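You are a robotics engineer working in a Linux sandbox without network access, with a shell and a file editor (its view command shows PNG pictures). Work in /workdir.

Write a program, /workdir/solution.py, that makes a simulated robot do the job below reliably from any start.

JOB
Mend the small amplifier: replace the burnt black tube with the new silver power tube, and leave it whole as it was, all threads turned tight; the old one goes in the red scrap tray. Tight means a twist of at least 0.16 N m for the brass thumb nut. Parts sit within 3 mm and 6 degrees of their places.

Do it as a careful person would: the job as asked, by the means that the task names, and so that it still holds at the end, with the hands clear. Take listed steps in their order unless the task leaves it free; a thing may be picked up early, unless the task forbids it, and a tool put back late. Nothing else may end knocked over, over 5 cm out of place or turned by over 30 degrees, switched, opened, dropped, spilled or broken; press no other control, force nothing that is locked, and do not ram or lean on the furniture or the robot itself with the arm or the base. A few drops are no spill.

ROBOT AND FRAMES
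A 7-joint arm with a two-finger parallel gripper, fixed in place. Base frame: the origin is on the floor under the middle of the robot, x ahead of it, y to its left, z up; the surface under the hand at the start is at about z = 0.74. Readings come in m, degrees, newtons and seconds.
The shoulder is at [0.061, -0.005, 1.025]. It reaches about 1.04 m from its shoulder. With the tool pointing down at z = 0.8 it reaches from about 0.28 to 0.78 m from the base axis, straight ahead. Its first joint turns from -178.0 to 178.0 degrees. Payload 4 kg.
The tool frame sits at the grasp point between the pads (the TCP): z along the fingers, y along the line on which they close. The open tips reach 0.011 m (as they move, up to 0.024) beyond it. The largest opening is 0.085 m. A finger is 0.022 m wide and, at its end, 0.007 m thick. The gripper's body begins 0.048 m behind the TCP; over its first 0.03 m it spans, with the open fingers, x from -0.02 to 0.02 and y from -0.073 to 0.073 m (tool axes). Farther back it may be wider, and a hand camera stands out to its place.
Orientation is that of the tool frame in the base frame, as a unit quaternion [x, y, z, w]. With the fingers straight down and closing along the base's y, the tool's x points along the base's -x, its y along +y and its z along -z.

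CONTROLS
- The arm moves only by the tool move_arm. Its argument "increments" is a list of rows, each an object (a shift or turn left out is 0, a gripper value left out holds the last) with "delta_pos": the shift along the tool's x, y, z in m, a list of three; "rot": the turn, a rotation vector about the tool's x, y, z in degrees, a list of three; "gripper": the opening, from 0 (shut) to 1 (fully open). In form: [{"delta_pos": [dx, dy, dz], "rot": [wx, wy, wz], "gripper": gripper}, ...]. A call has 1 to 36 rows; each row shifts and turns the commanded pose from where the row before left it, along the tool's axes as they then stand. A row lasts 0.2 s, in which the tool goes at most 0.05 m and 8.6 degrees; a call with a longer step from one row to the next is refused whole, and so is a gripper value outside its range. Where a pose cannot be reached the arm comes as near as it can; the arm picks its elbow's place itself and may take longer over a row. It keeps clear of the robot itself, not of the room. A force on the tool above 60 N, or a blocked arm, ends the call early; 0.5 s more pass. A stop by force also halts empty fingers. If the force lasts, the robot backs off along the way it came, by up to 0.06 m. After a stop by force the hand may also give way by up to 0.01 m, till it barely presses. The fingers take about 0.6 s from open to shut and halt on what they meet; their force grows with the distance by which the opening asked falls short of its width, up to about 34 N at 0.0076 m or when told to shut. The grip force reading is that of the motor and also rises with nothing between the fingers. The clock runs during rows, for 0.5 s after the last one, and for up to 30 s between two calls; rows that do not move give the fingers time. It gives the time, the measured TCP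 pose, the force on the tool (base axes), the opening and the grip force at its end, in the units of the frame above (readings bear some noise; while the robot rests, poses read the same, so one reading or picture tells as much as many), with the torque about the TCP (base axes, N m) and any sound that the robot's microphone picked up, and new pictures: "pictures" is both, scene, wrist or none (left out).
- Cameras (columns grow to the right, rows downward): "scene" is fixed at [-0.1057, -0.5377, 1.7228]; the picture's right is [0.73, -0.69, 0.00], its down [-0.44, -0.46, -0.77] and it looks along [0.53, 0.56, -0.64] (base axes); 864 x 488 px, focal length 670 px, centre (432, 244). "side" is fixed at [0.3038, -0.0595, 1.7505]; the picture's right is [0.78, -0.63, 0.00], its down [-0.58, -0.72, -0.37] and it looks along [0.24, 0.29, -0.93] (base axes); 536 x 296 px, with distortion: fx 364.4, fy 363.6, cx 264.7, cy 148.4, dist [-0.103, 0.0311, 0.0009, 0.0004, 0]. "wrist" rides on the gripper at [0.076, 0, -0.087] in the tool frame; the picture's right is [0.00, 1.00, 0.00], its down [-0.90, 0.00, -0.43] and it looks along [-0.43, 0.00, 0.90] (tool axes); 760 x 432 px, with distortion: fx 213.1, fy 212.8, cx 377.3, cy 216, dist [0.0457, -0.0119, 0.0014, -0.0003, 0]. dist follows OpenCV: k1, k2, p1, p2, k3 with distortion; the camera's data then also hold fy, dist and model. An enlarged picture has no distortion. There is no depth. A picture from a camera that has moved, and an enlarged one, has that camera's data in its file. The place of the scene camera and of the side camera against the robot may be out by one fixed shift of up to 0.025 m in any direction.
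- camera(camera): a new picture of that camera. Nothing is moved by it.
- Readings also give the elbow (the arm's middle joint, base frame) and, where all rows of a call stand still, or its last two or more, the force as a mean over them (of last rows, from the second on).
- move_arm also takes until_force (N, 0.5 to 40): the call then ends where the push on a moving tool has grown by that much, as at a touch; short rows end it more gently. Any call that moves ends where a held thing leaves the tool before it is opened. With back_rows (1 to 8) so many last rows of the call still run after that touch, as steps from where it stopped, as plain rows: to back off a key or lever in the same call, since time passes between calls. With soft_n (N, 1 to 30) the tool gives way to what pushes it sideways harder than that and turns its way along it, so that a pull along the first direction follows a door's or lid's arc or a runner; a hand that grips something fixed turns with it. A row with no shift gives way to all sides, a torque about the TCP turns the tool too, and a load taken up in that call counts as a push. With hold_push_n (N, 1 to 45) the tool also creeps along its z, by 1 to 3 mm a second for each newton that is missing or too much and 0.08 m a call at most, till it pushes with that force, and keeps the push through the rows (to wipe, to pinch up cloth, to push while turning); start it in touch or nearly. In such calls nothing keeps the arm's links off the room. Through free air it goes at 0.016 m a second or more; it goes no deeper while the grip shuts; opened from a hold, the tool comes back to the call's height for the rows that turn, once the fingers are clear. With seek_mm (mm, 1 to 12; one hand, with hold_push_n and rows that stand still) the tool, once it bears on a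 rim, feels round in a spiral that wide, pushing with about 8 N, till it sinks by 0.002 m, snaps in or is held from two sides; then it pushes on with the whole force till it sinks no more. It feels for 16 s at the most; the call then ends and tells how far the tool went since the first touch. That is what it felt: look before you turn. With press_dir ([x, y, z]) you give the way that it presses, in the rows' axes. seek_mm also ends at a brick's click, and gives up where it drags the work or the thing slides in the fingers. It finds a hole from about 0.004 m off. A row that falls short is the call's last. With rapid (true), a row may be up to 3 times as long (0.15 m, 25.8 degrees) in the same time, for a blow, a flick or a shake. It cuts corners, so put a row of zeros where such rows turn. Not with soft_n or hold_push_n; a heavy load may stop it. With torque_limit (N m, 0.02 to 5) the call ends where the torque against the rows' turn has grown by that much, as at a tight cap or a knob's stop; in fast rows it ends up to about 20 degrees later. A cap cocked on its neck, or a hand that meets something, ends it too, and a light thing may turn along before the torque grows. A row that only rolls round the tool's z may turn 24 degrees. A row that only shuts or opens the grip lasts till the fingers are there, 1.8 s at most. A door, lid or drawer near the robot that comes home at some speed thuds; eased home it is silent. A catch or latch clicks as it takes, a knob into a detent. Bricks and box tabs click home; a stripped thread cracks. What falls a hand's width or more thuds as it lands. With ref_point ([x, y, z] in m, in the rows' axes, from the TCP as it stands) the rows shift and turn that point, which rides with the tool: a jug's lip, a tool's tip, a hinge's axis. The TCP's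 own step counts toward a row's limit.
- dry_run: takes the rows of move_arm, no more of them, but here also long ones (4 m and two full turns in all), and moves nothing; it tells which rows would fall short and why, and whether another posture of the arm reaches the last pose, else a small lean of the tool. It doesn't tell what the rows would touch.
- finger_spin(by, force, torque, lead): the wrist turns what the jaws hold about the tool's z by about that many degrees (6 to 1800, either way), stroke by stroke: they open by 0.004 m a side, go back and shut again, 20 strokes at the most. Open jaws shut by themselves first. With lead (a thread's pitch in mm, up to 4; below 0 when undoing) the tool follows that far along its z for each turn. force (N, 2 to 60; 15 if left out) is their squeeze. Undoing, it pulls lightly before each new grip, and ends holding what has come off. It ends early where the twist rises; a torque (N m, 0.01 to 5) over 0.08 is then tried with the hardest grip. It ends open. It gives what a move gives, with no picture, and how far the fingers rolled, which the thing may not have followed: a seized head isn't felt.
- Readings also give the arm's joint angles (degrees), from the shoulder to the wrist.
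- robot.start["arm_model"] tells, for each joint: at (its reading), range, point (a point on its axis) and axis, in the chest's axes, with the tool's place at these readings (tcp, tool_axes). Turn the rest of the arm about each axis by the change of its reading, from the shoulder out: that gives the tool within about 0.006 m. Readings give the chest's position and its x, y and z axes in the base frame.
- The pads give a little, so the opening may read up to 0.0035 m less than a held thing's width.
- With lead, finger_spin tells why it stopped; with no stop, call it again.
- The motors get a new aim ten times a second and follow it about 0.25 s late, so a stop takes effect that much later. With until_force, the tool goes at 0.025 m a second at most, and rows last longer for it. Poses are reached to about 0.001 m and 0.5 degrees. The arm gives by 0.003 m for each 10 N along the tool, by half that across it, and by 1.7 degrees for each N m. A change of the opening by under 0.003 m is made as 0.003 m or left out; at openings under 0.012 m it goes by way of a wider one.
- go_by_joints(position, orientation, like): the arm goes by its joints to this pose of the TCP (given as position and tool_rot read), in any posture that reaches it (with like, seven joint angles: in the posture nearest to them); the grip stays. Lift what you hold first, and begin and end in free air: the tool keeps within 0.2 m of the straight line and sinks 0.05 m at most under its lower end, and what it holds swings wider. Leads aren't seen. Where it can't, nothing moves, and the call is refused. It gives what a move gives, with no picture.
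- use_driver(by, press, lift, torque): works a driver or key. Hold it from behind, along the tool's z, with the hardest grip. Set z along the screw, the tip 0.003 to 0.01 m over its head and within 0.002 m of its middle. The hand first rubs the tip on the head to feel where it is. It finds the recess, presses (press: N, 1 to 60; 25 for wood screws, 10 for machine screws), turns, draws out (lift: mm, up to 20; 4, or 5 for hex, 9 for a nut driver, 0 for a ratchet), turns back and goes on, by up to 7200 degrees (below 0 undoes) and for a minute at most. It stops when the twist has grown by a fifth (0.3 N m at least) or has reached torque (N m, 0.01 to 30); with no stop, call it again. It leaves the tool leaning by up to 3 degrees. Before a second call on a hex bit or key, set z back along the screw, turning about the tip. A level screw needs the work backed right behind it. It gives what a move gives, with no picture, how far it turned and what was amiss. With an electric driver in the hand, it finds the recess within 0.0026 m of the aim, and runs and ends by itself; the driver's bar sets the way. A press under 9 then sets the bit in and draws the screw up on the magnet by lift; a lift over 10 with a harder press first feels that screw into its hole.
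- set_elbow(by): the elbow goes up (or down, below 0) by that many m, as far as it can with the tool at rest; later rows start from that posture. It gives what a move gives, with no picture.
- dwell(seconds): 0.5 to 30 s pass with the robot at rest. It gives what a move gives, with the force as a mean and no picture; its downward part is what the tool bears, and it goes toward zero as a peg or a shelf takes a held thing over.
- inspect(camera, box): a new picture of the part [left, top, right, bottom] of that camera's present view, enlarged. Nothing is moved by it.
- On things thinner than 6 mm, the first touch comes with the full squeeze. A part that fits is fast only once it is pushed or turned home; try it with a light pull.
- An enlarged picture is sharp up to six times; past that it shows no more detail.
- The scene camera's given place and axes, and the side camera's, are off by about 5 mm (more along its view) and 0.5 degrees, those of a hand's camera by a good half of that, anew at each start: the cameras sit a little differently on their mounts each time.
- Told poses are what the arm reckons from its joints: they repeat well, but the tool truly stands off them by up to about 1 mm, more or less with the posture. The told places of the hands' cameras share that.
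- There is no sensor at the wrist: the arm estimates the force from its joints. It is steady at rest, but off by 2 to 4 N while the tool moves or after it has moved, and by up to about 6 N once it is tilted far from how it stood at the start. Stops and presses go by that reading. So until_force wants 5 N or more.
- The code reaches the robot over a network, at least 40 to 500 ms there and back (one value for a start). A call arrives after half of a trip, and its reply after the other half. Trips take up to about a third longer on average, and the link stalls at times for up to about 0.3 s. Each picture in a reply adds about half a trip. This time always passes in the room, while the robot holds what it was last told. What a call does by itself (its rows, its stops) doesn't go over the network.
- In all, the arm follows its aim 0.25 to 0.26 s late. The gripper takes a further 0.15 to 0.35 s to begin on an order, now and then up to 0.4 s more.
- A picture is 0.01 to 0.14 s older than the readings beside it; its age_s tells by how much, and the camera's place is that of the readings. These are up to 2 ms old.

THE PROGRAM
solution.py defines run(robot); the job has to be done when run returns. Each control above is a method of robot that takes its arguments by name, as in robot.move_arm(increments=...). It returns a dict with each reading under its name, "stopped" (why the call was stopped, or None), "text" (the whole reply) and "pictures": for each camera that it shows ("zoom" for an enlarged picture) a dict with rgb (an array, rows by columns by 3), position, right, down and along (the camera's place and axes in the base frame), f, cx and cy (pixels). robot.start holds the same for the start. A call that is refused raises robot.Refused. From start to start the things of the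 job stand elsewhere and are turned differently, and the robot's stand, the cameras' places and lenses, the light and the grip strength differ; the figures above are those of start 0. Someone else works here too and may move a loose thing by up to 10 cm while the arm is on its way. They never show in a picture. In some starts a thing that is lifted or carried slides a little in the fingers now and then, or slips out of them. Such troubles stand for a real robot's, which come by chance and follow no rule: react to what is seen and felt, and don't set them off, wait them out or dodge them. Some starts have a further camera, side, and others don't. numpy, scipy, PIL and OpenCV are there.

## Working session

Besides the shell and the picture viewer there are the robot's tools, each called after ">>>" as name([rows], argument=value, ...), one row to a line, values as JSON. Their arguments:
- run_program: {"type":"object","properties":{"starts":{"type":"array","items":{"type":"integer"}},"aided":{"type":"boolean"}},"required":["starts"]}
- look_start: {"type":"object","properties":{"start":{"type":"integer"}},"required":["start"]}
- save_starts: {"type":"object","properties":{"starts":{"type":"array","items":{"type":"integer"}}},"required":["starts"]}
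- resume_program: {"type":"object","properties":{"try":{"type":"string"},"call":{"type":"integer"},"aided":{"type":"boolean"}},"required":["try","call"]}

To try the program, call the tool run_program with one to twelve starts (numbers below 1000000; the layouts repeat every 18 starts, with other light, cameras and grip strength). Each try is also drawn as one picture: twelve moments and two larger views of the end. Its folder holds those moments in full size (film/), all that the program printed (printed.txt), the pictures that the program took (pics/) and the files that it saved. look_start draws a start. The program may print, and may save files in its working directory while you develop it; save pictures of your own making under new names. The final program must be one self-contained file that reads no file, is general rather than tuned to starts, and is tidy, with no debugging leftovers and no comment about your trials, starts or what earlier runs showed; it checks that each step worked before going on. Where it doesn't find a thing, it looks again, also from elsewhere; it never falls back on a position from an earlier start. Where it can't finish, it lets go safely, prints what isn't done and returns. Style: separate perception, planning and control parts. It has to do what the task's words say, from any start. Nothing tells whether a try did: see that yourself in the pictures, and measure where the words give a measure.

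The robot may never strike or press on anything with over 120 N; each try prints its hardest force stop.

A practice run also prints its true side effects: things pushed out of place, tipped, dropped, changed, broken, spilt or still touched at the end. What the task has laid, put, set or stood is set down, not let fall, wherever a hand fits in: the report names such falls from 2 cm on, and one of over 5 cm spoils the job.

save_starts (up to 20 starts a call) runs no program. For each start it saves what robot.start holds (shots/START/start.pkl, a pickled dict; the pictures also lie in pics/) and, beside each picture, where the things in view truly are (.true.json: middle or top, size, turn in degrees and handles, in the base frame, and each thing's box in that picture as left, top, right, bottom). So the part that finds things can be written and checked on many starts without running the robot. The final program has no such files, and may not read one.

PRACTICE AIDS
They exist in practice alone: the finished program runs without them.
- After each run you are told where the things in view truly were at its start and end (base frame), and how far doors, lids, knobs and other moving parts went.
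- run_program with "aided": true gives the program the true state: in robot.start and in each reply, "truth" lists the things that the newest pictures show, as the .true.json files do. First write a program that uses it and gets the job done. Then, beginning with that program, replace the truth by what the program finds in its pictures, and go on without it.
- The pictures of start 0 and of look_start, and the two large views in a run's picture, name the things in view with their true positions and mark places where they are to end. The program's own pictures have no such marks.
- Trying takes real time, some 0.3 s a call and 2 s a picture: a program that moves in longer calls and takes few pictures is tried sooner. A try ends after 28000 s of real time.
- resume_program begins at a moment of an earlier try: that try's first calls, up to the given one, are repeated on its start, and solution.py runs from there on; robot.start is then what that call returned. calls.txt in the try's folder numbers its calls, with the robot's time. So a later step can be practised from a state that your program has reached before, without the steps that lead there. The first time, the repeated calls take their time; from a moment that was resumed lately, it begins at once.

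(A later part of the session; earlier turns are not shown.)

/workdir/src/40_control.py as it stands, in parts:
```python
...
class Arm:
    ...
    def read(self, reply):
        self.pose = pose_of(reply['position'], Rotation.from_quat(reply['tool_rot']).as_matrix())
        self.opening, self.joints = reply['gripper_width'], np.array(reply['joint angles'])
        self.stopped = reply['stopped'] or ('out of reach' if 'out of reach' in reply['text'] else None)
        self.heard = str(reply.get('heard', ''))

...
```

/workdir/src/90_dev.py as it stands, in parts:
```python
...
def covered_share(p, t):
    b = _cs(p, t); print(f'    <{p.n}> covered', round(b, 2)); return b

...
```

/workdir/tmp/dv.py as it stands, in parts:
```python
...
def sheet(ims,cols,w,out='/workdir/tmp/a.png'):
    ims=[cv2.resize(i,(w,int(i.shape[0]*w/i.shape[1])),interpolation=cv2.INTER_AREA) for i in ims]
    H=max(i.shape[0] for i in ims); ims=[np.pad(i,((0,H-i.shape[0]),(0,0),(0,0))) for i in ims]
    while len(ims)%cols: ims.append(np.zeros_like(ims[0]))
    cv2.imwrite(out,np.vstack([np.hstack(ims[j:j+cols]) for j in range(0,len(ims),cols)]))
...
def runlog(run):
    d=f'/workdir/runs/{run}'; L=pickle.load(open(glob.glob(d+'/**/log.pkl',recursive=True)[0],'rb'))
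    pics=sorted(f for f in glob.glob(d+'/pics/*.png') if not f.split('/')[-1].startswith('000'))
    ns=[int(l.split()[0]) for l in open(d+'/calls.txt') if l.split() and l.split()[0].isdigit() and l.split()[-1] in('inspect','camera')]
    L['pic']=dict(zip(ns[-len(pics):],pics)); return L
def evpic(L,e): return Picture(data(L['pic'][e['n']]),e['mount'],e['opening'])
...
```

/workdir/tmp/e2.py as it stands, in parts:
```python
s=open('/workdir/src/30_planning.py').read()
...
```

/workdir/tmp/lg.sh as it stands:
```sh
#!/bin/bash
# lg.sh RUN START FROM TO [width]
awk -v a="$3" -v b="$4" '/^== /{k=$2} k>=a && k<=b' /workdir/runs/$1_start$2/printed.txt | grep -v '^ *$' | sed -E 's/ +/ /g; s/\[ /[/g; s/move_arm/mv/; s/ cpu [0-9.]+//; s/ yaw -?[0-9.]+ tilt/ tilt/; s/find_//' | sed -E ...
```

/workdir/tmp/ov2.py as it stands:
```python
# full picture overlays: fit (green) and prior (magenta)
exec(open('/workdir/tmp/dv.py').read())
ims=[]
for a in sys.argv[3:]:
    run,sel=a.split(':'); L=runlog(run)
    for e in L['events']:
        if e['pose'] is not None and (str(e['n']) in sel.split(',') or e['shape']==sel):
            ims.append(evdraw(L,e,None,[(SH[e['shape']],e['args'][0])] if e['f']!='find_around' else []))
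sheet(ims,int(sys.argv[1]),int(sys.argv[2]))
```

```bash
cd /workdir && cat > tmp/l.sh <<'EOF'
#!/bin/bash
/workdir/tmp/lg.sh "$@" | sed -E 's/ Tz=[-0-9.]+ j=\[[^]]*\]?//; s/ t=[0-9]+//'
EOF
chmod +x tmp/l.sh; tmp/l.sh 015 26 9 12 260 | cut -c1-190 | awk '/^== 9/{k=1} /^== 10/{k=0} /^== 12/{k=1} k' | head -90
```

```text
== 9 fit the silver tube (after call 178)
 [179] mv 25 p=[-143. -168.3 67.3] h=28.5 l=1.3 w=46.0 F=[0.9 -0.2 0.2] 
 <180> near tube s=0.98 [-154.3 -169.6 16.1] yaw 27.7 el -1.5 moved [-2.4 5.2 0. -0. 0. -0.7] TRUE d=[-0.4 -1.5 -2.4] tilt 92
 <180> near tube s=0.99 [-154.2 -169.6 16.1] yaw 27.7 el -1.5 moved [0.1 -0. 0. -0. 0. 0. ] TRUE d=[-0.4 -1.5 -2.5] tilt 92
 [181] mv 4 p=[-146.8 -166. 68.3] h=27.5 l=1.9 w=46.0 F=[0.1 0.6 0.3] 
 <182> near tube s=0.96 [-154.2 -169.6 16.1] yaw 27.7 el -1.5 moved [0.1 -0. -0. -0. 0. 0. ] TRUE d=[-0.3 -1.5 -2.5] tilt 92
 <182> near tube s=0.96 [-154.2 -169.6 16.1] yaw 27.7 el -1.5 moved [-0. -0. -0. -0. 0. 0.] TRUE d=[-0.3 -1.5 -2.5] tilt 92
 [183] mv 1 p=[-147.5 -165.4 61.6] h=27.6 l=1.3 w=46.0 F=[-1.6 -0.8 -0.1] 
 [184] mv 1 p=[-146.7 -165.9 59.7] h=27.6 l=1.4 w=46.0 F=[-0.2 -0.2 0.4] 
 [185] mv 7 {9} p=[-146.8 -165.8 27.3] h=27.6 l=1.3 w=46.0 F=[-0.6 -0.1 1.2] 
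 [186] mv 1 p=[-146.9 -165.6 27.3] h=27.7 l=1.6 w=46.0 F=[0. -0.9 0.1] 
 [187] mv 1 p=[-146.9 -165.6 27.5] h=27.7 l=1.6 w=31.2 F=[-0.1 -0.9 0.3] 
 [188] mv 3 {18} p=[-146.6 -166.2 38. ] h=27.7 l=1.6 w=31.2 F=[-0.7 -1.5 -1.2] 
 <189> in_fingers tube s=1.06 [-153.3 -171.1 26.8] yaw 28.1 el -1.4 moved [0. -1.1 -0. -0. 0. 0.5] TRUE d=[-0.6 -1.8 -1.8] tilt 92
 [190] mv 33 p=[-115.1 -116.2 46.6] h=-135.8 l=0.1 w=31.2 F=[0.2 -0.9 -0.1] 
 <191> in_fingers tube s=1.03 [-108.3 -111. 35.2] yaw -135.4 el 0.1 moved [-0.6 2.2 0. 0. -0. -0.1] TRUE d=[2.4 0.7 -1.6] tilt 90
 [192] mv 1 p=[-116.6 -115.5 45.2] h=-135.3 l=0.1 w=31.2 F=[0.1 -1.9 -0.7] 
 [193] mv 2 {8} p=[-116.7 -115.7 36.1] h=-135.3 l=0.1 w=31.2 F=[0.3 -0.6 -0.3] 
 [194] mv 9 {5.5} p=[-116.3 -115.6 27.1] h=-135.3 l=0.1 w=31.2 F=[0.6 -0.6 0.3] STOP8
 [195] mv 1 p=[-116.3 -115.6 27. ] h=-135.3 l=0.1 w=43.6 F=[0.6 -0.8 -0.4] 
 [196] set_elbow 0 {'by': 0.3} p=[-116.6 -115.6 26.9] h=-135.3 l=0.1 w=43.6 F=[-1. -1.8 -0.1] 
 [197] mv 9 p=[-141.7 -141.9 69.3] h=-134.9 l=35.1 w=46.4 F=[-2.5 -0.8 1. ] 
 [198] set_elbow 0 {'by': 0.3} p=[-141.6 -141.4 69.3] h=-134.8 l=35.1 w=46.4 F=[-0.6 -1.5 0.4] 
 <199> near tube s=1.21 [-108. -112.9 16. ] yaw -135.3 el 0.0 moved [0.6 3.4 0. 0. 0. -0.3] TRUE d=[1.7 0.8 -1.8] tilt 92
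 <199> near tube s=1.19 [-107.8 -112.6 16.1] yaw -135.3 el -1.5 moved [-0.4 -0. 0. 0. -0. 0. ] TRUE d=[2. 1. -2.5] tilt 92
 [200] mv 1 p=[-139.8 -145. 61.9] h=-135.3 l=36.6 w=46.4 F=[-0.2 -2.4 0.1] 
 [201] mv 1 p=[-140.8 -144.5 59.5] h=-135.3 l=36.6 w=46.4 F=[-2.2 -2.3 0.1] 
 [202] mv 7 {9} p=[-140.8 -144.7 28.2] h=-135.3 l=36.6 w=46.4 F=[0.6 -0.9 1.3] 
 [203] mv 1 p=[-140.3 -145. 27.3] h=-135.3 l=36.6 w=46.4 F=[-1.2 -2.5 0.5] 
 [204] mv 1 p=[-140.3 -145.1 27.2] h=-135.4 l=36.6 w=29.2 F=[-1.2 -2.3 0.8] 
 [205] mv 3 {18} p=[-140. -144.5 37.7] h=-135.3 l=36.5 w=29.2 F=[-1.2 -3. -2.1] 
 <206> in_fingers tube s=1.13 [-106.7 -113.1 26.4] yaw -136.0 el -1.3 moved [0.1 1.2 0. 0. -0. -0.7] TRUE d=[1.9 0.8 -2.1] tilt 92
 [207] mv 33 p=[0.4 -38.6 220.3] h=90.5 l=-54.9 w=29.2 F=[-1.5 -2.5 1.6] 
 <208> in_fingers tube s=0.76 [1. -26.2 174.3] yaw -176.6 el 89.1 moved [-0.5 -1.1 0. -0. 0. 0.6] TRUE d=[0.2 2.2 -2.1] tilt 1
 [209] mv 1 p=[-0.3 -38.3 219.4] h=89.6 l=-54.8 w=29.2 F=[-1.8 -1.2 -0.1] 
 [210] mv 17 {8} p=[-0.4 -38.7 139.3] h=89.6 l=-54.9 w=29.2 F=[-1.2 -2.2 0.7] 
 [211] mv 1 p=[0.3 -38.8 135.8] h=90.1 l=-55.1 w=29.2 F=[-0.5 -2.3 -0.2] 
 [212] mv 1 p=[0.2 -38.6 134.7] h=89.8 l=-55.1 w=29.2 F=[-0.5 -2.7 -1. ] 
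 [213] mv 1 p=[-0.1 -38.6 133.8] h=90.1 l=-54.7 w=29.2 F=[-0.9 -3.9 0.4] 
 [214] mv 5 {5} p=[0.3 -38.6 124.5] h=90.1 l=-54.7 w=29.2 F=[-1.5 -1.7 0.4] 
 [215] mv 3 p=[-0.1 -36.6 108.9] h=90.6 l=-55.5 w=28.8 F=[-2.7 -1.9 0.7] STOP3
 [216] mv 1 p=[0.8 -37. 108.7] h=90.7 l=-55.6 w=40.4 F=[-0.8 -1.6 1.6] 
== 12 tighten the right nut (after call 267)
 [268] mv 8 p=[-1.1 -58.3 208.6] h=-89.6 l=0.2 w=39.2 F=[-0.4 -0.4 0.4] 
 <269> near stud s=0.60 [-0.1 -57.9 153. ] yaw -0.0 el 0.0 moved [-0.1 0.1 -0. 0. 0. -0. ]
 [270] mv 6 p=[0.1 -27.6 207.1] h=-89.7 l=-0.4 w=39.2 F=[-1.4 -1.1 -1.1] 
 <271> near nut s=0.80 [-0.3 -27.1 154. ] yaw -90.0 el 0.0 moved [-0.9 -0.3 0. 0. 0. -0. ] TRUE d=[1. -0.4 -1.8] tilt 0
 [272] mv 1 p=[-0.7 -27.1 201.4] h=-90.2 l=0.0 w=39.2 F=[-0.5 -1.6 -0.3] 
 [273] mv 1 p=[-0.3 -27.3 199.2] h=-90.2 l=0.0 w=39.2 F=[-0.5 -0.6 -0.1] 
 [274] mv 7 {9} p=[0.4 -27. 166.9] h=-90.2 l=0.0 w=39.2 F=[0.1 -0.1 -1. ] 
 [275] mv 1 p=[0.6 -27. 167.4] h=-90.2 l=0.0 w=39.2 F=[0. 0. -1.1] 
 [276] mv 1 p=[0.5 -27. 167.9] h=-89.7 l=-0.0 w=23.2 F=[0.6 0. 0.8] 
 [277] mv 3 {18} p=[-0.2 -27.1 177.5] h=-89.7 l=-0.0 w=23.2 F=[-0.7 -1.2 -1.2] 
 !!SLIDE brass thumb nut [-57. -0.1 -10. ] now [0.4 -0.1 17.7] tilt 1 yaw -47.0
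 <278> in_fingers nut s=1.32 [0.7 -26.7 164.1] yaw -89.7 el 0.0 moved [-0.4 0.9 0. -0. 0. -0. ] TRUE d=[1. -0.1 -1.7] tilt 1
 [279] mv 5 p=[-0.8 -58.8 186.3] h=-89.3 l=0.1 w=23.2 F=[-0.8 0.1 -0.4] 
 <280> in_fingers nut s=1.40 [0. -60.4 170.4] yaw -89.3 el -0.1 moved [1.9 -0.1 -2.5 0. 0. -0. ] TRUE d=[1.2 -2.7 -3.5] tilt 1
 [281] mv 1 p=[-0.6 -56.4 186.9] h=-89.3 l=0.1 w=23.2 F=[-0.8 -0.5 -1.9] 
 [282] mv 1 p=[-1.4 -55.5 185.2] h=-89.3 l=0.1 w=23.2 F=[-0.7 -0.8 -1.3] 
 [283] mv 1 p=[-1.2 -56.1 183.9] h=-89.3 l=0.1 w=23.2 F=[-0.4 -0.4 -2.1] 
 [284] mv 6 {6} p=[-1. -56. 178.5] h=-89.3 l=0.1 w=23.2 F=[-1.3 -0.3 -0.1] 
 <285> in_fingers nut s=1.40 [-0.3 -57.6 162.6] yaw -89.3 el -0.1 moved [-0. -0.1 -0. 0. -0. -0. ] TRUE d=[0.9 -2.9 -4.3] tilt 1
 [286] mv 5 {5} p=[-1.2 -56. 178.5] h=-89.3 l=0.1 w=23.2 F=[-1.9 -0.3 -0.2] STOP4
 [287] mv 29 p=[-0.3 -59.4 179. ] h=50.8 l=0.2 w=23.2 F=[-0.3 -0.1 1. ] 
 [288] mv 1 p=[-0.2 -59.5 179. ] h=50.8 l=0.2 w=34.0 F=[-0.3 -0.2 1.3] 
 [289] mv 1 p=[-0.2 -59.5 179. ] h=50.8 l=0.2 w=34.0 F=[-0.3 -0.2 1.2] 
 [290] mv 10 p=[0. -60. 179.4] h=-88.8 l=0.0 w=34.0 F=[0.4 -1.1 -0.9] HEARD thud, thud, thud
 [291] mv 2 p=[-0.2 -57.7 167.9] h=-89.1 l=-0.1 w=34.0 F=[-1.1 -0.2 -0.2] 
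 [292] mv 11 p=[-0.2 -56.8 168.4] h=50.7 l=-0.2 w=5.6 F=[-1.4 -2.1 2.4] 
tighten the right nut: the fingers lost the right nut
 [293] dwell 0 p=[-0.2 -56.8 168.4] h=50.8 l=-0.1 w=5.6 F=[-0.7 -1.6 3.1] 
 [294] set_elbow 0 {'by': 0.3} p=[-0.1 -56.7 168.3] h=50.8 l=0.0 w=5.6 F=[1.1 0.2 2.6] 
 [295] mv 35 p=[-0.1 -57.2 192.6] h=-89.3 l=0.2 w=36.0 F=[0. -1.2 -1.1] 
 [296] mv 1 p=[-0.4 -58.2 186.3] h=-89.3 l=-0.1 w=36.0 F=[-1.3 0.5 -0.8] 
 [297] mv 4 {9} p=[-0.2 -58.3 168.3] h=-89.3 l=-0.1 w=36.0 F=[0.7 -0.5 0. ] 
 [298] mv 1 p=[-0.2 -58.3 168.9] h=-88.8 l=-0.2 w=36.0 F=[0.4 -0.8 1.2] 
 [299] mv 1 p=[-0.2 -58.3 168.9] h=-88.8 l=-0.2 w=32.8 F=[0.5 -0.8 1.2] 
 [300] mv 1 p=[-0.2 -58.3 168.8] h=-89.3 l=-0.2 w=32.8 F=[0.6 0. 0.9] 
 [301] mv 1 p=[-0.5 -58.7 168.9] h=-89.4 l=0.1 w=32.8 F=[-0.7 -0.9 0.1] 
 [302] mv 11 p=[-6.7 -58. 169.2] h=50.5 l=0.5 w=5.6 F=[-16.7 2. 3.3] 
tighten the right nut: the fingers lost the right nut
 [303] dwell 0 p=[-6.6 -58.1 169. ] h=50.4 l=0.5 w=5.6 F=[-16.5 1.5 2.8] 
 [304] set_elbow 0 {'by': 0.3} p=[-7.5 -58.1 168.3] h=50.4 l=0.8 w=5.6 F=[-16.2 1.6 3.1] 
 [305] mv 35 p=[6.8 -57.3 193.6] h=-88.6 l=0.3 w=36.0 F=[-1. -2.2 0. ] 
 [306] mv 1 p=[-0.2 -57.6 185.9] h=-89.3 l=-0.2 w=36.0 F=[0. 0.9 0.4] 
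 [307] mv 4 {9} p=[-0.2 -57.5 167.6] h=-89.1 l=-0.1 w=36.0 F=[0.5 -0.7 -1.3] 
 [308] mv 1 p=[-0.7 -58. 168.8] h=-89.1 l=-0.2 w=36.0 F=[-0.3 0.5 -1.7] 
 [309] mv 1 p=[-0.2 -58.6 168.8] h=-89.1 l=-0.2 w=32.8 F=[0.1 0.3 -0.6] 
 [310] mv 1 p=[-0.2 -58.6 168.8] h=-89.1 l=-0.2 w=32.8 F=[0.1 0.2 -0.6] 
 [311] mv 1 p=[0.4 -57.8 168.9] h=-89.1 l=0.2 w=32.8 F=[-1. -0.8 -0.4] 
```

```bash
cd /workdir && python3 tmp/ov2.py 2 760 015_start26:278,280,285,271
```

```text
(no output)
```

View /workdir/tmp/a.png

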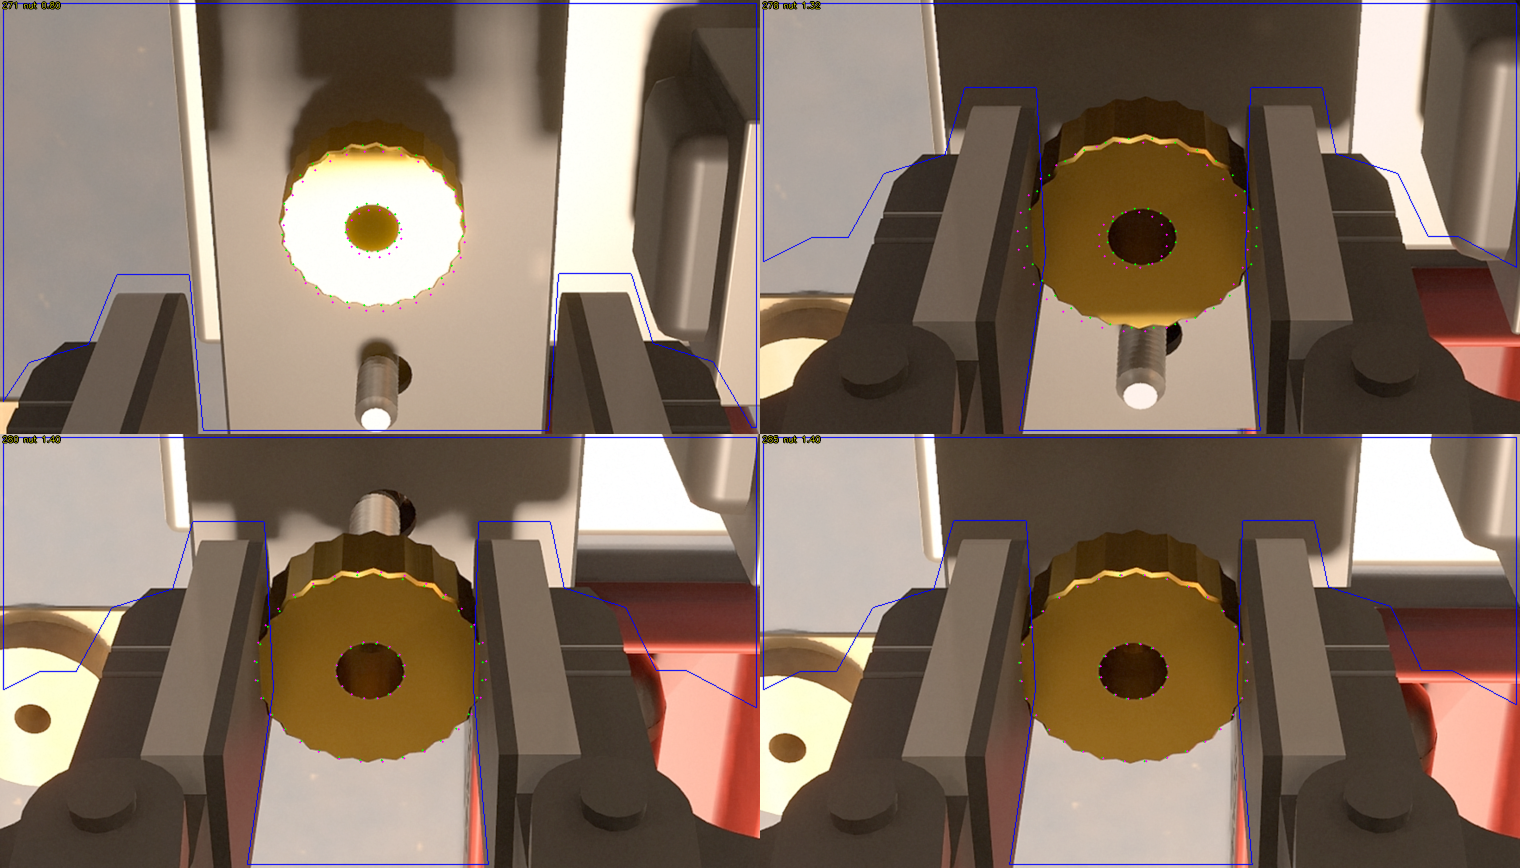

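```bash
cd /workdir && for s in 3 1; do tmp/l.sh 015 $s 9 9 300 | cut -c1-200 | awk '/in_fingers/{n++} n>=1' | grep -vE "mv 1 p" | head -32; echo; done; grep -h "mv 3\|move_arm 3 " runs/015_start{1,3}/printed.txt | grep -v until | cut -c150-400
```

```text
 <189> in_fingers tube s=1.03 [-198.2 -130.5 24.8] yaw 10.0 el 0.0 moved [0.1 0.8 0. 0. -0. -0.4] TRUE d=[-0.9 0.2 0.5] tilt 89
 [190] mv 35 p=[-132.9 -131.7 48.3] h=-134.9 l=-0.0 w=28.0 F=[-0.4 -0.6 -0.2] 
 <191> in_fingers tube s=1.07 [-109. -107.5 35. ] yaw -135.2 el 0.1 moved [-1.9 -1. -0.8 0. 0. 0.1] TRUE d=[2.1 2.1 -0.3] tilt 89
 [193] mv 2 {8} p=[-133.8 -133.8 37.9] h=-134.4 l=0.5 w=28.0 F=[-0.7 0.2 -1.8] 
 [194] mv 9 {5.5} p=[-133.3 -134.8 27.6] h=-134.4 l=0.5 w=28.0 F=[0.9 -1.8 0.3] STOP8
 [196] mv 9 p=[-142.7 -141.5 69.1] h=-135.0 l=35.0 w=46.8 F=[0.7 0.6 0.2] 
 [197] set_elbow 0 {'by': 0.3} p=[-142.2 -141.5 69.5] h=-135.0 l=34.7 w=46.8 F=[0.6 -0.1 1.5] 
 <198> near tube s=1.24 [-110.5 -111.6 16. ] yaw -134.5 el 0.0 moved [1.4 0.8 0. 0. 0. 0.5] TRUE d=[1. 0.6 1.6] tilt 92
 <198> near tube s=1.24 [-110.2 -111.3 16.1] yaw -134.4 el -1.5 moved [-0.4 -0. -0. -0. 0. 0.1] TRUE d=[1.2 0.8 1. ] tilt 92
 [201] mv 7 {9} p=[-141.9 -143.9 27.8] h=-134.5 l=36.8 w=46.8 F=[0.6 0.6 1.1] 
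 [204] mv 3 {18} p=[-141.9 -144. 38.1] h=-134.5 l=36.3 w=28.0 F=[0.2 1. 0.5] 
 <205> in_fingers tube s=1.18 [-110.5 -112.1 25.9] yaw -134.5 el -1.1 moved [0.6 0. 0. -0. 0. -0. ] TRUE d=[1.6 0.8 1. ] tilt 91
 [206] mv 33 p=[-0.2 -39.5 218.4] h=90.3 l=-54.9 w=28.0 F=[2. 0. -1.5] 
 <207> in_fingers tube s=0.79 [0.6 -26.4 174.9] yaw -75.1 el 89.9 moved [1. -0.8 0. -0. -0. -0.1] TRUE d=[1. -0.7 -0.9] tilt 0
 [209] mv 17 {8} p=[-0.3 -38.8 137.3] h=89.7 l=-54.8 w=28.0 F=[1.1 -0.5 -2.3] 
 [218] mv 5 {5} p=[-1. -38.8 120. ] h=90.0 l=-55.0 w=28.0 F=[0.5 0.1 -1. ] 
 [219] mv 3 p=[-0.3 -40.2 106.7] h=89.1 l=-55.3 w=28.0 F=[2.1 2.8 7.9] 
 [220] mv 8 {7} p=[-0.4 -40.3 108.1] h=88.9 l=-55.1 w=28.0 F=[3. 5.1 -1.9] 
fit the silver tube: the silver tube did not go home
 [221] dwell 0 p=[-0.5 -40.3 108.4] h=88.9 l=-55.1 w=28.0 F=[2.9 4.9 -1.7] 
 [222] mv 19 p=[-64.7 -78. 157. ] h=137.7 l=-0.5 w=28.0 F=[-1.2 0.3 0.9] 
 [223] mv 18 p=[-143.3 -123.5 51.3] h=-134.8 l=34.7 w=28.0 F=[1.2 -0.5 1.3] 
 !!SLIDE silver power tube [-2.5 -0.2 -1.5] now [0.3 -0.1 17.1] tilt 89 yaw 177.0
 <224> in_fingers tube s=1.25 [-113.9 -93.5 37.1] yaw -135.4 el 0.5 moved [1.4 0.7 -0.8 0. 0. -0.6] TRUE d=[1.5 2. 0. ] tilt 89
 [226] mv 2 {8} p=[-139.3 -120.1 38.8] h=-134.3 l=35.0 w=28.0 F=[0.3 1. 1.3] 
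 [227] mv 9 {5.5} p=[-139.1 -120.4 28.6] h=-134.3 l=35.1 w=28.0 F=[0.2 0.4 2.4] STOP8
 [229] set_elbow 0 {'by': 0.3} p=[-139. -120.4 28.7] h=-134.3 l=35.1 w=44.0 F=[1. 1.4 0.7] 
 [230] mv 5 p=[-142.4 -121.7 68.1] h=-134.9 l=35.2 w=44.0 F=[-0.2 0.9 0.7] 
 <231> near tube s=1.22 [-110.7 -90.5 16. ] yaw -134.1 el 0.0 moved [0.8 -0.2 0. 0. 0. 0.9] TRUE d=[1. 1.7 1.6] tilt 92
 <231> near tube s=1.20 [-110.4 -90.2 16.1] yaw -134.0 el -1.5 moved [-0.4 0. 0. 0. 0. 0. ] TRUE d=[1.2 2. 1. ] tilt 92
 [234] mv 7 {9} p=[-141.2 -123.1 28.5] h=-133.9 l=36.3 w=44.0 F=[0.5 0. 2.6] 
 [237] mv 3 {18} p=[-142.7 -122.7 37.9] h=-134.0 l=36.7 w=28.0 F=[0.4 0.8 -0.7] 

 <190> in_fingers tube s=0.92 [-33.5 -233.2 26.2] yaw 173.5 el -1.6 moved [0.7 0. 0. 0. 0. -0.6] TRUE d=[0.8 0.6 0.5] tilt 92
 [191] mv 13 p=[-123.3 -123.4 47.8] h=-134.5 l=-0.2 w=31.1 F=[3.5 1.6 -0.3] 
 <192> in_fingers tube s=0.96 [-109.4 -108.5 35.7] yaw -135.4 el 0.1 moved [-1.2 -0.6 0. 0. 0. -0.3] TRUE d=[0.7 1.7 -0.1] tilt 90
 [194] mv 2 {8} p=[-123.9 -125.1 36.6] h=-134.1 l=-0.1 w=31.1 F=[2.4 1.7 -0.1] 
 [195] mv 9 {5.5} p=[-124. -125.4 27.7] h=-134.1 l=-0.1 w=31.1 F=[2.7 -0.5 1.4] STOP8
 [197] mv 10 p=[-141.7 -142.2 69.6] h=-134.9 l=35.0 w=46.8 F=[2.1 2. 0.2] 
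 [198] set_elbow 0 {'by': 0.3} p=[-141.8 -141.6 69.2] h=-134.9 l=35.0 w=46.8 F=[4.5 0.1 0. ] 
 <199> near tube s=1.23 [-112.4 -109.8 16. ] yaw -134.6 el 0.0 moved [1.6 -1.8 0. 0. 0. 0.4] TRUE d=[0.8 0. 0.1] tilt 92
 <199> near tube s=1.22 [-112.1 -109.6 16.1] yaw -134.5 el -1.5 moved [-0.3 -0. 0. 0. 0. 0. ] TRUE d=[1. 0.2 -0.6] tilt 92
 [202] mv 7 {9} p=[-144. -141.9 27.1] h=-134.9 l=36.6 w=46.8 F=[3.5 2.7 -0.7] 
 [205] mv 3 {18} p=[-144. -141.9 38.4] h=-134.5 l=36.5 w=29.1 F=[3.3 2. 0.1] 
 <206> in_fingers tube s=1.17 [-112.6 -108.9 26.4] yaw -134.2 el -1.6 moved [-0.3 -0.7 0. -0. -0. 0.3] TRUE d=[0.7 0.8 -0.4] tilt 92
 [207] mv 36 p=[-3.5 -39.6 219.4] h=75.0 l=-55.4 w=29.1 F=[1.7 3.7 -1.8] 
 <208> in_fingers tube s=0.82 [-1.3 -26.2 174.6] yaw -33.4 el 89.1 moved [0.3 1.7 -0. 0. 0. -0.7] TRUE d=[-0.5 0.1 0.2] tilt 1
 [210] mv 17 {8} p=[-2.5 -39.3 137.4] h=75.2 l=-55.2 w=29.1 F=[3. 3.4 0.7] 
 [214] mv 5 {5} p=[-2.7 -38.9 122.8] h=75.2 l=-54.7 w=29.1 F=[3. 3. 0.8] 
 [215] mv 3 p=[-2.4 -40. 108.9] h=79.0 l=-56.2 w=29.1 F=[-0.4 3.5 8.1] 
 [216] mv 8 {7} p=[-2.3 -40.4 110.7] h=79.2 l=-56.0 w=29.1 F=[-0.2 4.6 0.5] 
fit the silver tube: the silver tube did not go home
 [217] dwell 0 p=[-2.4 -40.5 110.7] h=79.2 l=-56.1 w=29.1 F=[-0.4 4.7 0.6] 
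 [218] mv 20 p=[-66.6 -87.1 145.5] h=132.0 l=0.3 w=29.1 F=[3.4 0.4 2.4] 
 [219] mv 19 p=[-143.4 -142.8 49.8] h=-134.8 l=34.8 w=29.1 F=[3.4 1.4 0.7] 
 <220> in_fingers tube s=1.22 [-112. -110.3 36.4] yaw -134.5 el 0.1 moved [-0.3 -1.7 0. -0. 0. 0.7] TRUE d=[0.4 0.2 -0.4] tilt 90
 [222] mv 2 {8} p=[-141.1 -142. 38.5] h=-135.2 l=35.0 w=29.1 F=[2.9 -0.1 -0.9] 
 [223] mv 9 {5.5} p=[-140.9 -141.5 28.8] h=-135.2 l=35.0 w=29.1 F=[3.8 1.2 1.9] STOP8
 [225] mv 5 p=[-141.8 -142. 69.2] h=-134.9 l=35.1 w=46.8 F=[2.2 2.1 1.2] 
 <226> near tube s=1.21 [-106.1 -113.8 16. ] yaw -136.1 el 0.0 moved [-0.1 5.4 0. 0. 0. -1.1] TRUE d=[0.9 0.8 0.1] tilt 92
 <226> near tube s=1.23 [-105.8 -113.5 16.1] yaw -136.1 el -1.5 moved [-0.4 0. 0. 0. 0. -0. ] TRUE d=[1.1 1.1 -0.6] tilt 92
 [227] mv 4 p=[-139.1 -145.5 67.9] h=-136.3 l=36.3 w=46.8 F=[3.2 -0.2 0.3] 
 <228> near tube s=1.17 [-105.6 -113.5 16.1] yaw -135.9 el -1.5 moved [-0.2 0.2 0. 0. 0. 0.2] TRUE d=[1.4 1.1 -0.6] tilt 92
 <228> near tube s=1.17 [-105.6 -113.5 16.1] yaw -135.9 el -1.5 moved [-0. 0. 0. 0. 0. -0.] TRUE d=[1.4 1.1 -0.6] tilt 92
 [231] mv 7 {9} p=[-138.3 -144.5 28. ] h=-135.8 l=36.7 w=46.8 F=[3. 0.1 1.3] 
```

```bash
cd /workdir && cat > tmp/mv.py <<'EOF'
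exec(open('/workdir/tmp/dv.py').read())
for run in sys.argv[1:]:
    L=runlog(run); last={}; out=[]
    for e in L['events']:
        for t in e['truth']:
            if t['name'] in ('amplifier chassis','blue job board') :
                v=np.r_[np.array(t['centre'][:2])*1000,t['yaw']]
                if t['name'] in last and np.abs(v-last[t['name']]).max()>0.5: out.append(f"{t['name'][-5:]}@{e['n']}(step {e['step']}){(v-last[t['name']]).round().astype(int)}")
                last[t['name']]=v
    print(run,' '.join(out))
EOF
python3 tmp/mv.py 015_start{1,2,3,26}; for s in 1 2 3; do tmp/l.sh 015 $s 12 13 200 | grep -E "near nut|stud|finger_sp|rolled"; tmp/l.sh 015 $s 6 8 200 | grep -E "bright|share|cover"; done
```

```text
015_start1 assis@67(step 3)[0 1 0] assis@119(step 4)[ 0 -1  0] assis@376(step 12)[-1  0  0] board@438(step 13)[-1  0  0]
015_start2 assis@67(step 3)[-1  0  0] board@335(step 12)[-1  0  0] assis@398(step 13)[-1  0  0]
015_start3 assis@67(step 3)[0 1 0] board@67(step 3)[0 1 0] assis@454(step 13)[0 1 0] board@454(step 13)[0 1 0]
015_start26 assis@67(step 3)[1 0 0] assis@119(step 4)[ 0 -1  0] board@119(step 4)[ 0 -1  0] board@241(step 10)[1 0 0]
 <312> near stud s=0.64 [-0.3 -58. 153. ] yaw 0.0 el 0.0 moved [-0.3 -0. -0. 0. 0. 0. ]
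 <314> near nut s=0.79 [1.1 -27.9 154. ] yaw -90.0 el 0.0 moved [-0.1 1.1 0. 0. 0. -0. ] TRUE d=[0.3 0.3 0.1] tilt 0
 [374] finger_sp 0 {'by': 720, 'torque': 0.27} p=[-0.1 -58.3 168. ] h=82.0 l=-0.3 w=35.6 F=[2.1 -0.5 0.6] STOP the twist at the wrist rose to the torque asked 
 clock: 816.4 ['fingers rolled: 218.0']
 <376> near nut s=1.35 [-0.6 -57. 153.9] yaw -81.9 el 0.0 moved [-1.1 -0.2 -0.1 0. 0. 0. ] TRUE d=[0.6 1.6 -0. ] tilt 0
 <378> near stud s=0.55 [-1.4 58.5 153. ] yaw 0.0 el 0.0 moved [-1.4 0.5 -0. 0. 0. 0. ]
 <381> near nut s=0.77 [0.7 29.8 154. ] yaw -90.0 el 0.0 moved [-1.8 0.7 0. 0. 0. -0. ] TRUE d=[-0.3 0.7 0.1] tilt 0
 [436] finger_sp 0 {'by': 720, 'torque': 0.27} p=[-1.6 58.2 168.6] h=112.9 l=-0.1 w=36.4 F=[4.4 0.7 -0.6] STOP the twist at the wrist rose to the torque asked 
 clock: 967.8 ['fingers rolled: 190.0']
 <438> near nut s=1.33 [-2.3 59.2 153.8] yaw -71.7 el 0.0 moved [-1. -0.5 -0.2 0. 0. -0. ] TRUE d=[-0.9 1.2 -0.1] tilt 0
 brightness 60.0
 brightness 32.0
 brightness 58.0
 brightness 41.0
 brightness 58.0
 brightness 19.0
 empty share 0.75
 <179> covered 0.4
 <276> near stud s=0.62 [-0. -57.8 153. ] yaw -0.0 el 0.0 moved [-0. 0.2 -0. 0. 0. -0. ]
 <278> near nut s=0.81 [0.8 -28.3 154. ] yaw -90.0 el 0.0 moved [0.3 0.8 0. 0. 0. -0. ] TRUE d=[0.1 0.8 0.3] tilt 0
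 [333] finger_sp 0 {'by': 720, 'torque': 0.27} p=[0.2 -58.4 168.1] h=109.7 l=-0.4 w=35.2 F=[-0.3 -0.8 0.2] STOP the twist at the wrist rose to the torque asked
 clock: 725.9 ['fingers rolled: 211.0']
 <335> near nut s=1.35 [-0.7 -57.4 153.6] yaw -73.1 el 0.0 moved [-0.6 -0.5 -0.4 0. 0. -0. ] TRUE d=[-0.5 0.6 -0.1] tilt 0
 <337> near stud s=0.56 [-0.7 58.4 153. ] yaw -0.0 el 0.0 moved [-0.7 0.4 -0. 0. 0. -0. ]
 <340> near nut s=0.81 [2. 27.1 154. ] yaw -90.0 el 0.0 moved [0.9 2. 0. 0. 0. -0. ] TRUE d=[-0.6 0.2 0.3] tilt 0
 [396] finger_sp 0 {'by': 720, 'torque': 0.27} p=[-1. 58.4 168.6] h=114.2 l=-0.1 w=36.5 F=[0.2 0.2 -1.1] STOP the twist at the wrist rose to the torque asked f
 clock: 872.0 ['fingers rolled: 211.0']
 <398> near nut s=1.35 [-1.5 58.9 153.4] yaw -61.5 el 0.0 moved [-0.8 -0.4 -0.6 0. 0. 0. ] TRUE d=[-1. 1. -0.3] tilt 0
 brightness 76.0
 brightness 36.0
 brightness 58.0
 brightness 35.0
 brightness 79.0
 brightness 19.0
 empty share 0.88
 <179> covered 0.26
 <318> near stud s=0.64 [0.2 -58. 153. ] yaw -0.0 el 0.0 moved [0.2 0. -0. 0. 0. 0. ]
 <320> near nut s=0.82 [-0.5 -27.4 154. ] yaw -90.0 el 0.0 moved [-0.6 -0.5 0. 0. 0. 0. ] TRUE d=[1. 0.4 0.6] tilt 0
 [375] finger_sp 0 {'by': 720, 'torque': 0.27} p=[-0.3 -57.9 168.2] h=113.5 l=0.1 w=35.2 F=[0.5 0.6 -0.9] STOP the twist at the wrist rose to the torque asked
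 clock: 800.0 ['fingers rolled: 194.0']
 <377> near nut s=1.34 [0.3 -56.8 153.2] yaw -78.8 el 0.0 moved [-1.1 0.4 -0.8 0. 0. 0. ] TRUE d=[0.8 1.5 -0.2] tilt 0
 <380> near stud s=0.59 [-0.4 59. 153. ] yaw -0.0 el 0.0 moved [-0.4 1. -0. 0. 0. 0. ]
 <383> near nut s=0.76 [0.3 29.5 154. ] yaw -90.0 el 0.0 moved [-1.5 0.3 0. 0. 0. 0. ] TRUE d=[1. 0.7 0.6] tilt 0
 [452] finger_sp 0 {'by': 720, 'torque': 0.27} p=[-0.2 57.7 168.9] h=115.0 l=-0.1 w=36.4 F=[-0.4 -0.4 0.6] STOP the twist at the wrist rose to the torque asked
 clock: 963.5 ['fingers rolled: 194.0']
 <454> near nut s=1.38 [0.2 60.1 153.5] yaw -66.6 el 0.0 moved [-0.7 1. -0.5 0. 0. -0. ] TRUE d=[1.2 1.7 0.2] tilt 0
 brightness 70.0
 brightness 40.0
 brightness 58.0
 brightness 43.0
 brightness 67.0
 brightness 24.0
 empty share 0.75
 empty share 0.83
 <180> covered 0.28
```

```bash
cd /workdir && tmp/l.sh 015 2 3 3 200 | tail -14; tmp/l.sh 015 2 7 7 200;  tmp/l.sh 015 26 7 7 200 | tail -9; tmp/l.sh 015 26 10 10 200 | grep -v "mv 1 p"
```

```text
 [58] mv 1 p=[0.6 57.6 168.7] h=78.3 l=0.0 w=33.9 F=[0.5 0.1 1. ] 
 [59] mv 11 p=[0.3 57.9 169.4] h=-61.4 l=0.0 w=23.7 F=[0. 0.3 -0.8] 
 [60] mv 1 p=[0.3 57.9 169.5] h=-61.4 l=0.0 w=33.6 F=[0.7 -0.8 0. ] 
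 [61] mv 10 p=[0.7 58. 169.3] h=78.3 l=0.2 w=33.6 F=[1.1 -1. 0.9] 
 [62] mv 1 p=[0.5 58. 169.4] h=78.3 l=0.1 w=33.6 F=[1.5 -1.2 0.6] 
 [63] mv 11 p=[0.1 57.6 169.4] h=-61.7 l=0.2 w=23.7 F=[0. 0. -1.3] 
 [64] mv 8 {7} p=[-0.2 57.1 178.2] h=-61.8 l=0.3 w=23.7 F=[0.8 -1.3 -1.3] 
 [65] set_elbow 0 {'by': 0.3} p=[0. 58.1 178. ] h=-61.7 l=0.2 w=23.7 F=[1. -0.8 -1.2] 
 [66] mv 7 p=[-0.1 27.5 178.6] h=-89.8 l=-0.2 w=23.7 F=[0.9 1.3 -0.8] 
 <67> in_fingers nut s=1.34 [-0.9 28.2 169.3] yaw -89.8 el 0.2 moved [-0.8 -0.8 0. 0. -0. 0. ] TRUE d=[-0.3 1.4 0.6] tilt 0
 [68] mv 1 p=[1.2 27.6 176.2] h=-90.3 l=0.3 w=23.7 F=[0. 1.1 -0.3] 
 [69] mv 1 {8} p=[1.2 27.5 173. ] h=-90.3 l=0.2 w=23.7 F=[1.1 -0.1 0.1] 
 [70] mv 9 {5.5} p=[1.2 27.5 165.8] h=-90.3 l=0.2 w=23.7 F=[0.2 -0.5 1.3] STOP7
 [71] mv 1 p=[1.2 27.5 165.7] h=-90.3 l=0.2 w=37.1 F=[0. -0.3 0.4] 
== 7 take off the keeper bar (after call 145)
 [146] mv 13 p=[-0.3 31.8 181.8] h=-90.1 l=0.0 w=49.3 F=[-1.1 0.4 0. ] 
 <147> near keeper bar s=1.28 [-0.6 -0.2 136. ] yaw -90.0 el 0.0 moved [0.2 -0.6 0. 0. 0. -0. ] TRUE d=[-0. -0. 0.3] tilt 0
 [148] mv 1 p=[-0. 31.8 174.7] h=-90.1 l=0.0 w=49.3 F=[0.2 -0.1 0. ] 
 [149] mv 1 p=[0.1 31.7 173. ] h=-90.1 l=0.0 w=49.3 F=[0.5 -0.1 0. ] 
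 [150] mv 7 {9} p=[-0.6 31.9 141.7] h=-90.1 l=0.0 w=49.3 F=[-0.2 0. 0. ] 
 [151] mv 1 p=[-0.6 31.9 141.5] h=-90.1 l=0.0 w=49.3 F=[-0.3 0.1 0. ] 
 [152] mv 1 p=[0.3 32.3 141.5] h=-89.8 l=-0.3 w=33.3 F=[-0.2 -0.4 0.4] 
 [153] mv 8 {18} p=[-0.3 32.2 170.2] h=-89.8 l=-0.3 w=33.3 F=[-0.1 0.3 -0.9] 
 <154> in_fingers keeper bar s=1.32 [-1.1 -0. 164.9] yaw -90.0 el 0.3 moved [0.1 -0.9 0. -0. 0. -0.3] TRUE d=[-0.4 0.2 0.2] tilt 1
 [155] mv 14 p=[-22. 136.3 83.8] h=-99.8 l=0.1 w=33.3 F=[0.3 -0.3 0. ] 
 <156> in_fingers keeper bar s=1.39 [-28.1 104.9 78.3] yaw -100.0 el -0.1 moved [-0.3 0.2 0. 0. 0. 0. ] TRUE d=[-0.4 0.2 0.6] tilt 0
 [157] mv 1 p=[-21.9 137. 80.5] h=-99.8 l=0.1 w=33.3 F=[-0.3 -1.2 0.7] 
 [158] mv 2 {8} p=[-21.4 137.1 72.7] h=-99.8 l=0.1 w=33.3 F=[0.5 -0.2 -0.1] 
 [159] mv 9 {5.5} p=[-21.2 136.7 63.5] h=-99.9 l=-0.3 w=33.3 F=[1.6 -0.7 0.7] STOP8
 [160] mv 1 p=[-21.2 136.7 63.5] h=-99.9 l=0.2 w=48.0 F=[1.1 -0.5 0.3] 
 [152] mv 8 {18} p=[1. 31.8 170.4] h=-89.8 l=-0.1 w=33.2 F=[0.1 -0.7 -1.9] 
 <153> in_fingers keeper bar s=1.11 [1.4 -0.1 165.1] yaw -90.0 el -0.1 moved [-0.3 0.4 0. 0. -0. -0.1] TRUE d=[1.2 -0.7 -1.8] tilt 1
 [154] mv 14 p=[-23. 136.9 81.9] h=-100.1 l=-0.2 w=33.2 F=[-0.8 0. -2. ] 
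 !!SLIDE tube keeper bar [-0.6 0.7 2.5] now [-31.8 -0.1 10.2] tilt 4 yaw -100.0
 <155> in_fingers keeper bar s=1.27 [-27.8 104.5 73.6] yaw -99.8 el -3.9 moved [0.8 0.6 -3. -0. 3.9 0.5] TRUE d=[0.9 -0.8 -2.2] tilt 4
 [156] mv 1 p=[-23.6 137.5 81.4] h=-100.2 l=-4.1 w=33.2 F=[0.2 -0.7 -0.3] 
 [157] mv 2 {8} p=[-23.3 138. 73.7] h=-100.2 l=-4.1 w=33.2 F=[0. -0.2 0. ] 
 [158] mv 9 {5.5} p=[-22.9 137.4 63.9] h=-100.2 l=-4.1 w=33.2 F=[-1.1 0.4 1.9] STOP8
 [159] mv 1 p=[-22.9 137.4 63.9] h=-100.2 l=-4.1 w=47.6 F=[-1.1 0.2 1.4] 
== 10 put back the keeper bar (after call 216)
 [217] mv 36 p=[-22.4 136. 102.9] h=-100.0 l=-0.1 w=49.6 F=[-1.2 0.4 0.3] 
 <218> near keeper bar s=1.33 [-27.7 104.9 58. ] yaw -99.9 el 0.0 moved [0. 0.3 0. 0. 0. 0.1] TRUE d=[1. -0.6 -1.8] tilt 0
 [221] mv 7 {9} p=[-22.2 136.2 62.2] h=-100.1 l=0.1 w=49.6 F=[-1.2 -1.2 0.5] 
 [224] mv 3 {18} p=[-22. 136.9 72.8] h=-99.7 l=0.2 w=33.2 F=[-1.2 -1.1 -1.1] 
 <225> in_fingers keeper bar s=1.17 [-27.3 104.1 67.1] yaw -100.0 el -0.1 moved [1.4 0.2 -0. -0. 0. -0.3] TRUE d=[0.4 -1.5 -2.7] tilt 1
 [226] mv 20 p=[-75.4 -54.8 201.5] h=-90.2 l=-0.2 w=33.2 F=[-1.4 0. -1.5] 
 <227> near stud s=0.56 [0.9 57.3 153. ] yaw 0.0 el 0.0 moved [0.9 -0.7 -0. 0. 0. 0. ]
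 <228> near stud s=0.69 [0.6 -58.5 153. ] yaw 0.0 el 0.0 moved [0.6 -0.5 0. 0. 0. 0. ]
 [229] mv 10 p=[-1. 33.7 182.6] h=-89.4 l=0.1 w=33.2 F=[-0.7 -1.8 0.1] 
 <230> in_fingers keeper bar s=1.14 [-0.1 0.5 176.9] yaw -89.3 el 0.0 moved [0. 0.3 0. -0. 0. 0.4] TRUE d=[0.3 -1.6 -2.9] tilt 1
 [232] mv 1 {8} p=[-0.6 33.1 173.6] h=-90.2 l=0.2 w=33.2 F=[-1.6 -0.6 0. ] 
 <233> in_fingers keeper bar s=1.12 [-0.5 -0.1 167.8] yaw -90.3 el -0.1 moved [0. -0.3 0. -0. -0. -0.2] TRUE d=[0.9 -1.2 -3. ] tilt 1
 [238] mv 6 {6} p=[-0.6 33.1 161.8] h=-90.3 l=0.0 w=33.2 F=[-1. -0.4 0.8] 
 <239> in_fingers keeper bar s=1.12 [-0.1 0.2 156.2] yaw -90.3 el 0.1 moved [-0.3 0.4 0. -0. -0. 0.1] TRUE d=[0.4 -1. -2.6] tilt 1
 [240] mv 14 {9} p=[-0.6 32.8 141. ] h=-90.2 l=0.4 w=33.2 F=[-0.2 -1.9 0.6] STOP14
 <241> in_fingers keeper bar s=1.05 [0. -0.4 135.1] yaw -90.0 el -0.3 moved [0.3 0.1 0. -0. -0. 0.2] TRUE d=[0.4 -1.5 -2.7] tilt 0
```

```bash
cd /workdir && cat > tmp/t7.py <<'EOF'
exec(open('/workdir/tmp/dv.py').read())
ims=[]
for run in ('015_start1','015_start3'):
    L=runlog(run); st=[s for s in L['states'] if s['index']==6][0]; en=[s for s in L['states'] if s['index']==7][0]
    for n,f in L['pic'].items():
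        if st['calls']<n<=en['calls']: ims.append(cv2.imread(f))
sheet(ims,3,520)
for run in ('015_start1','015_start2','015_start3','015_start26','011_start28','011_start29','011_start30','011_start31','011_start32','011_start4','011_start5','011_start7'):
    L=runlog(run); e=[e for e in L['events'] if e['shape']=='scrap tray'][0]; print(run,round(covered_share(evpic(L,e),e['pose']),2),end='; ')
EOF
python3 tmp/t7.py
```

```text
015_start1 0.06; 015_start2 0.0; 015_start3 0.03; 015_start26 0.4; 011_start28 0.0; 011_start29 0.11; 011_start30 0.04; 011_start31 0.05; 011_start32 0.0; 011_start4 0.0; 011_start5 0.0; 011_start7 0.0; 
```

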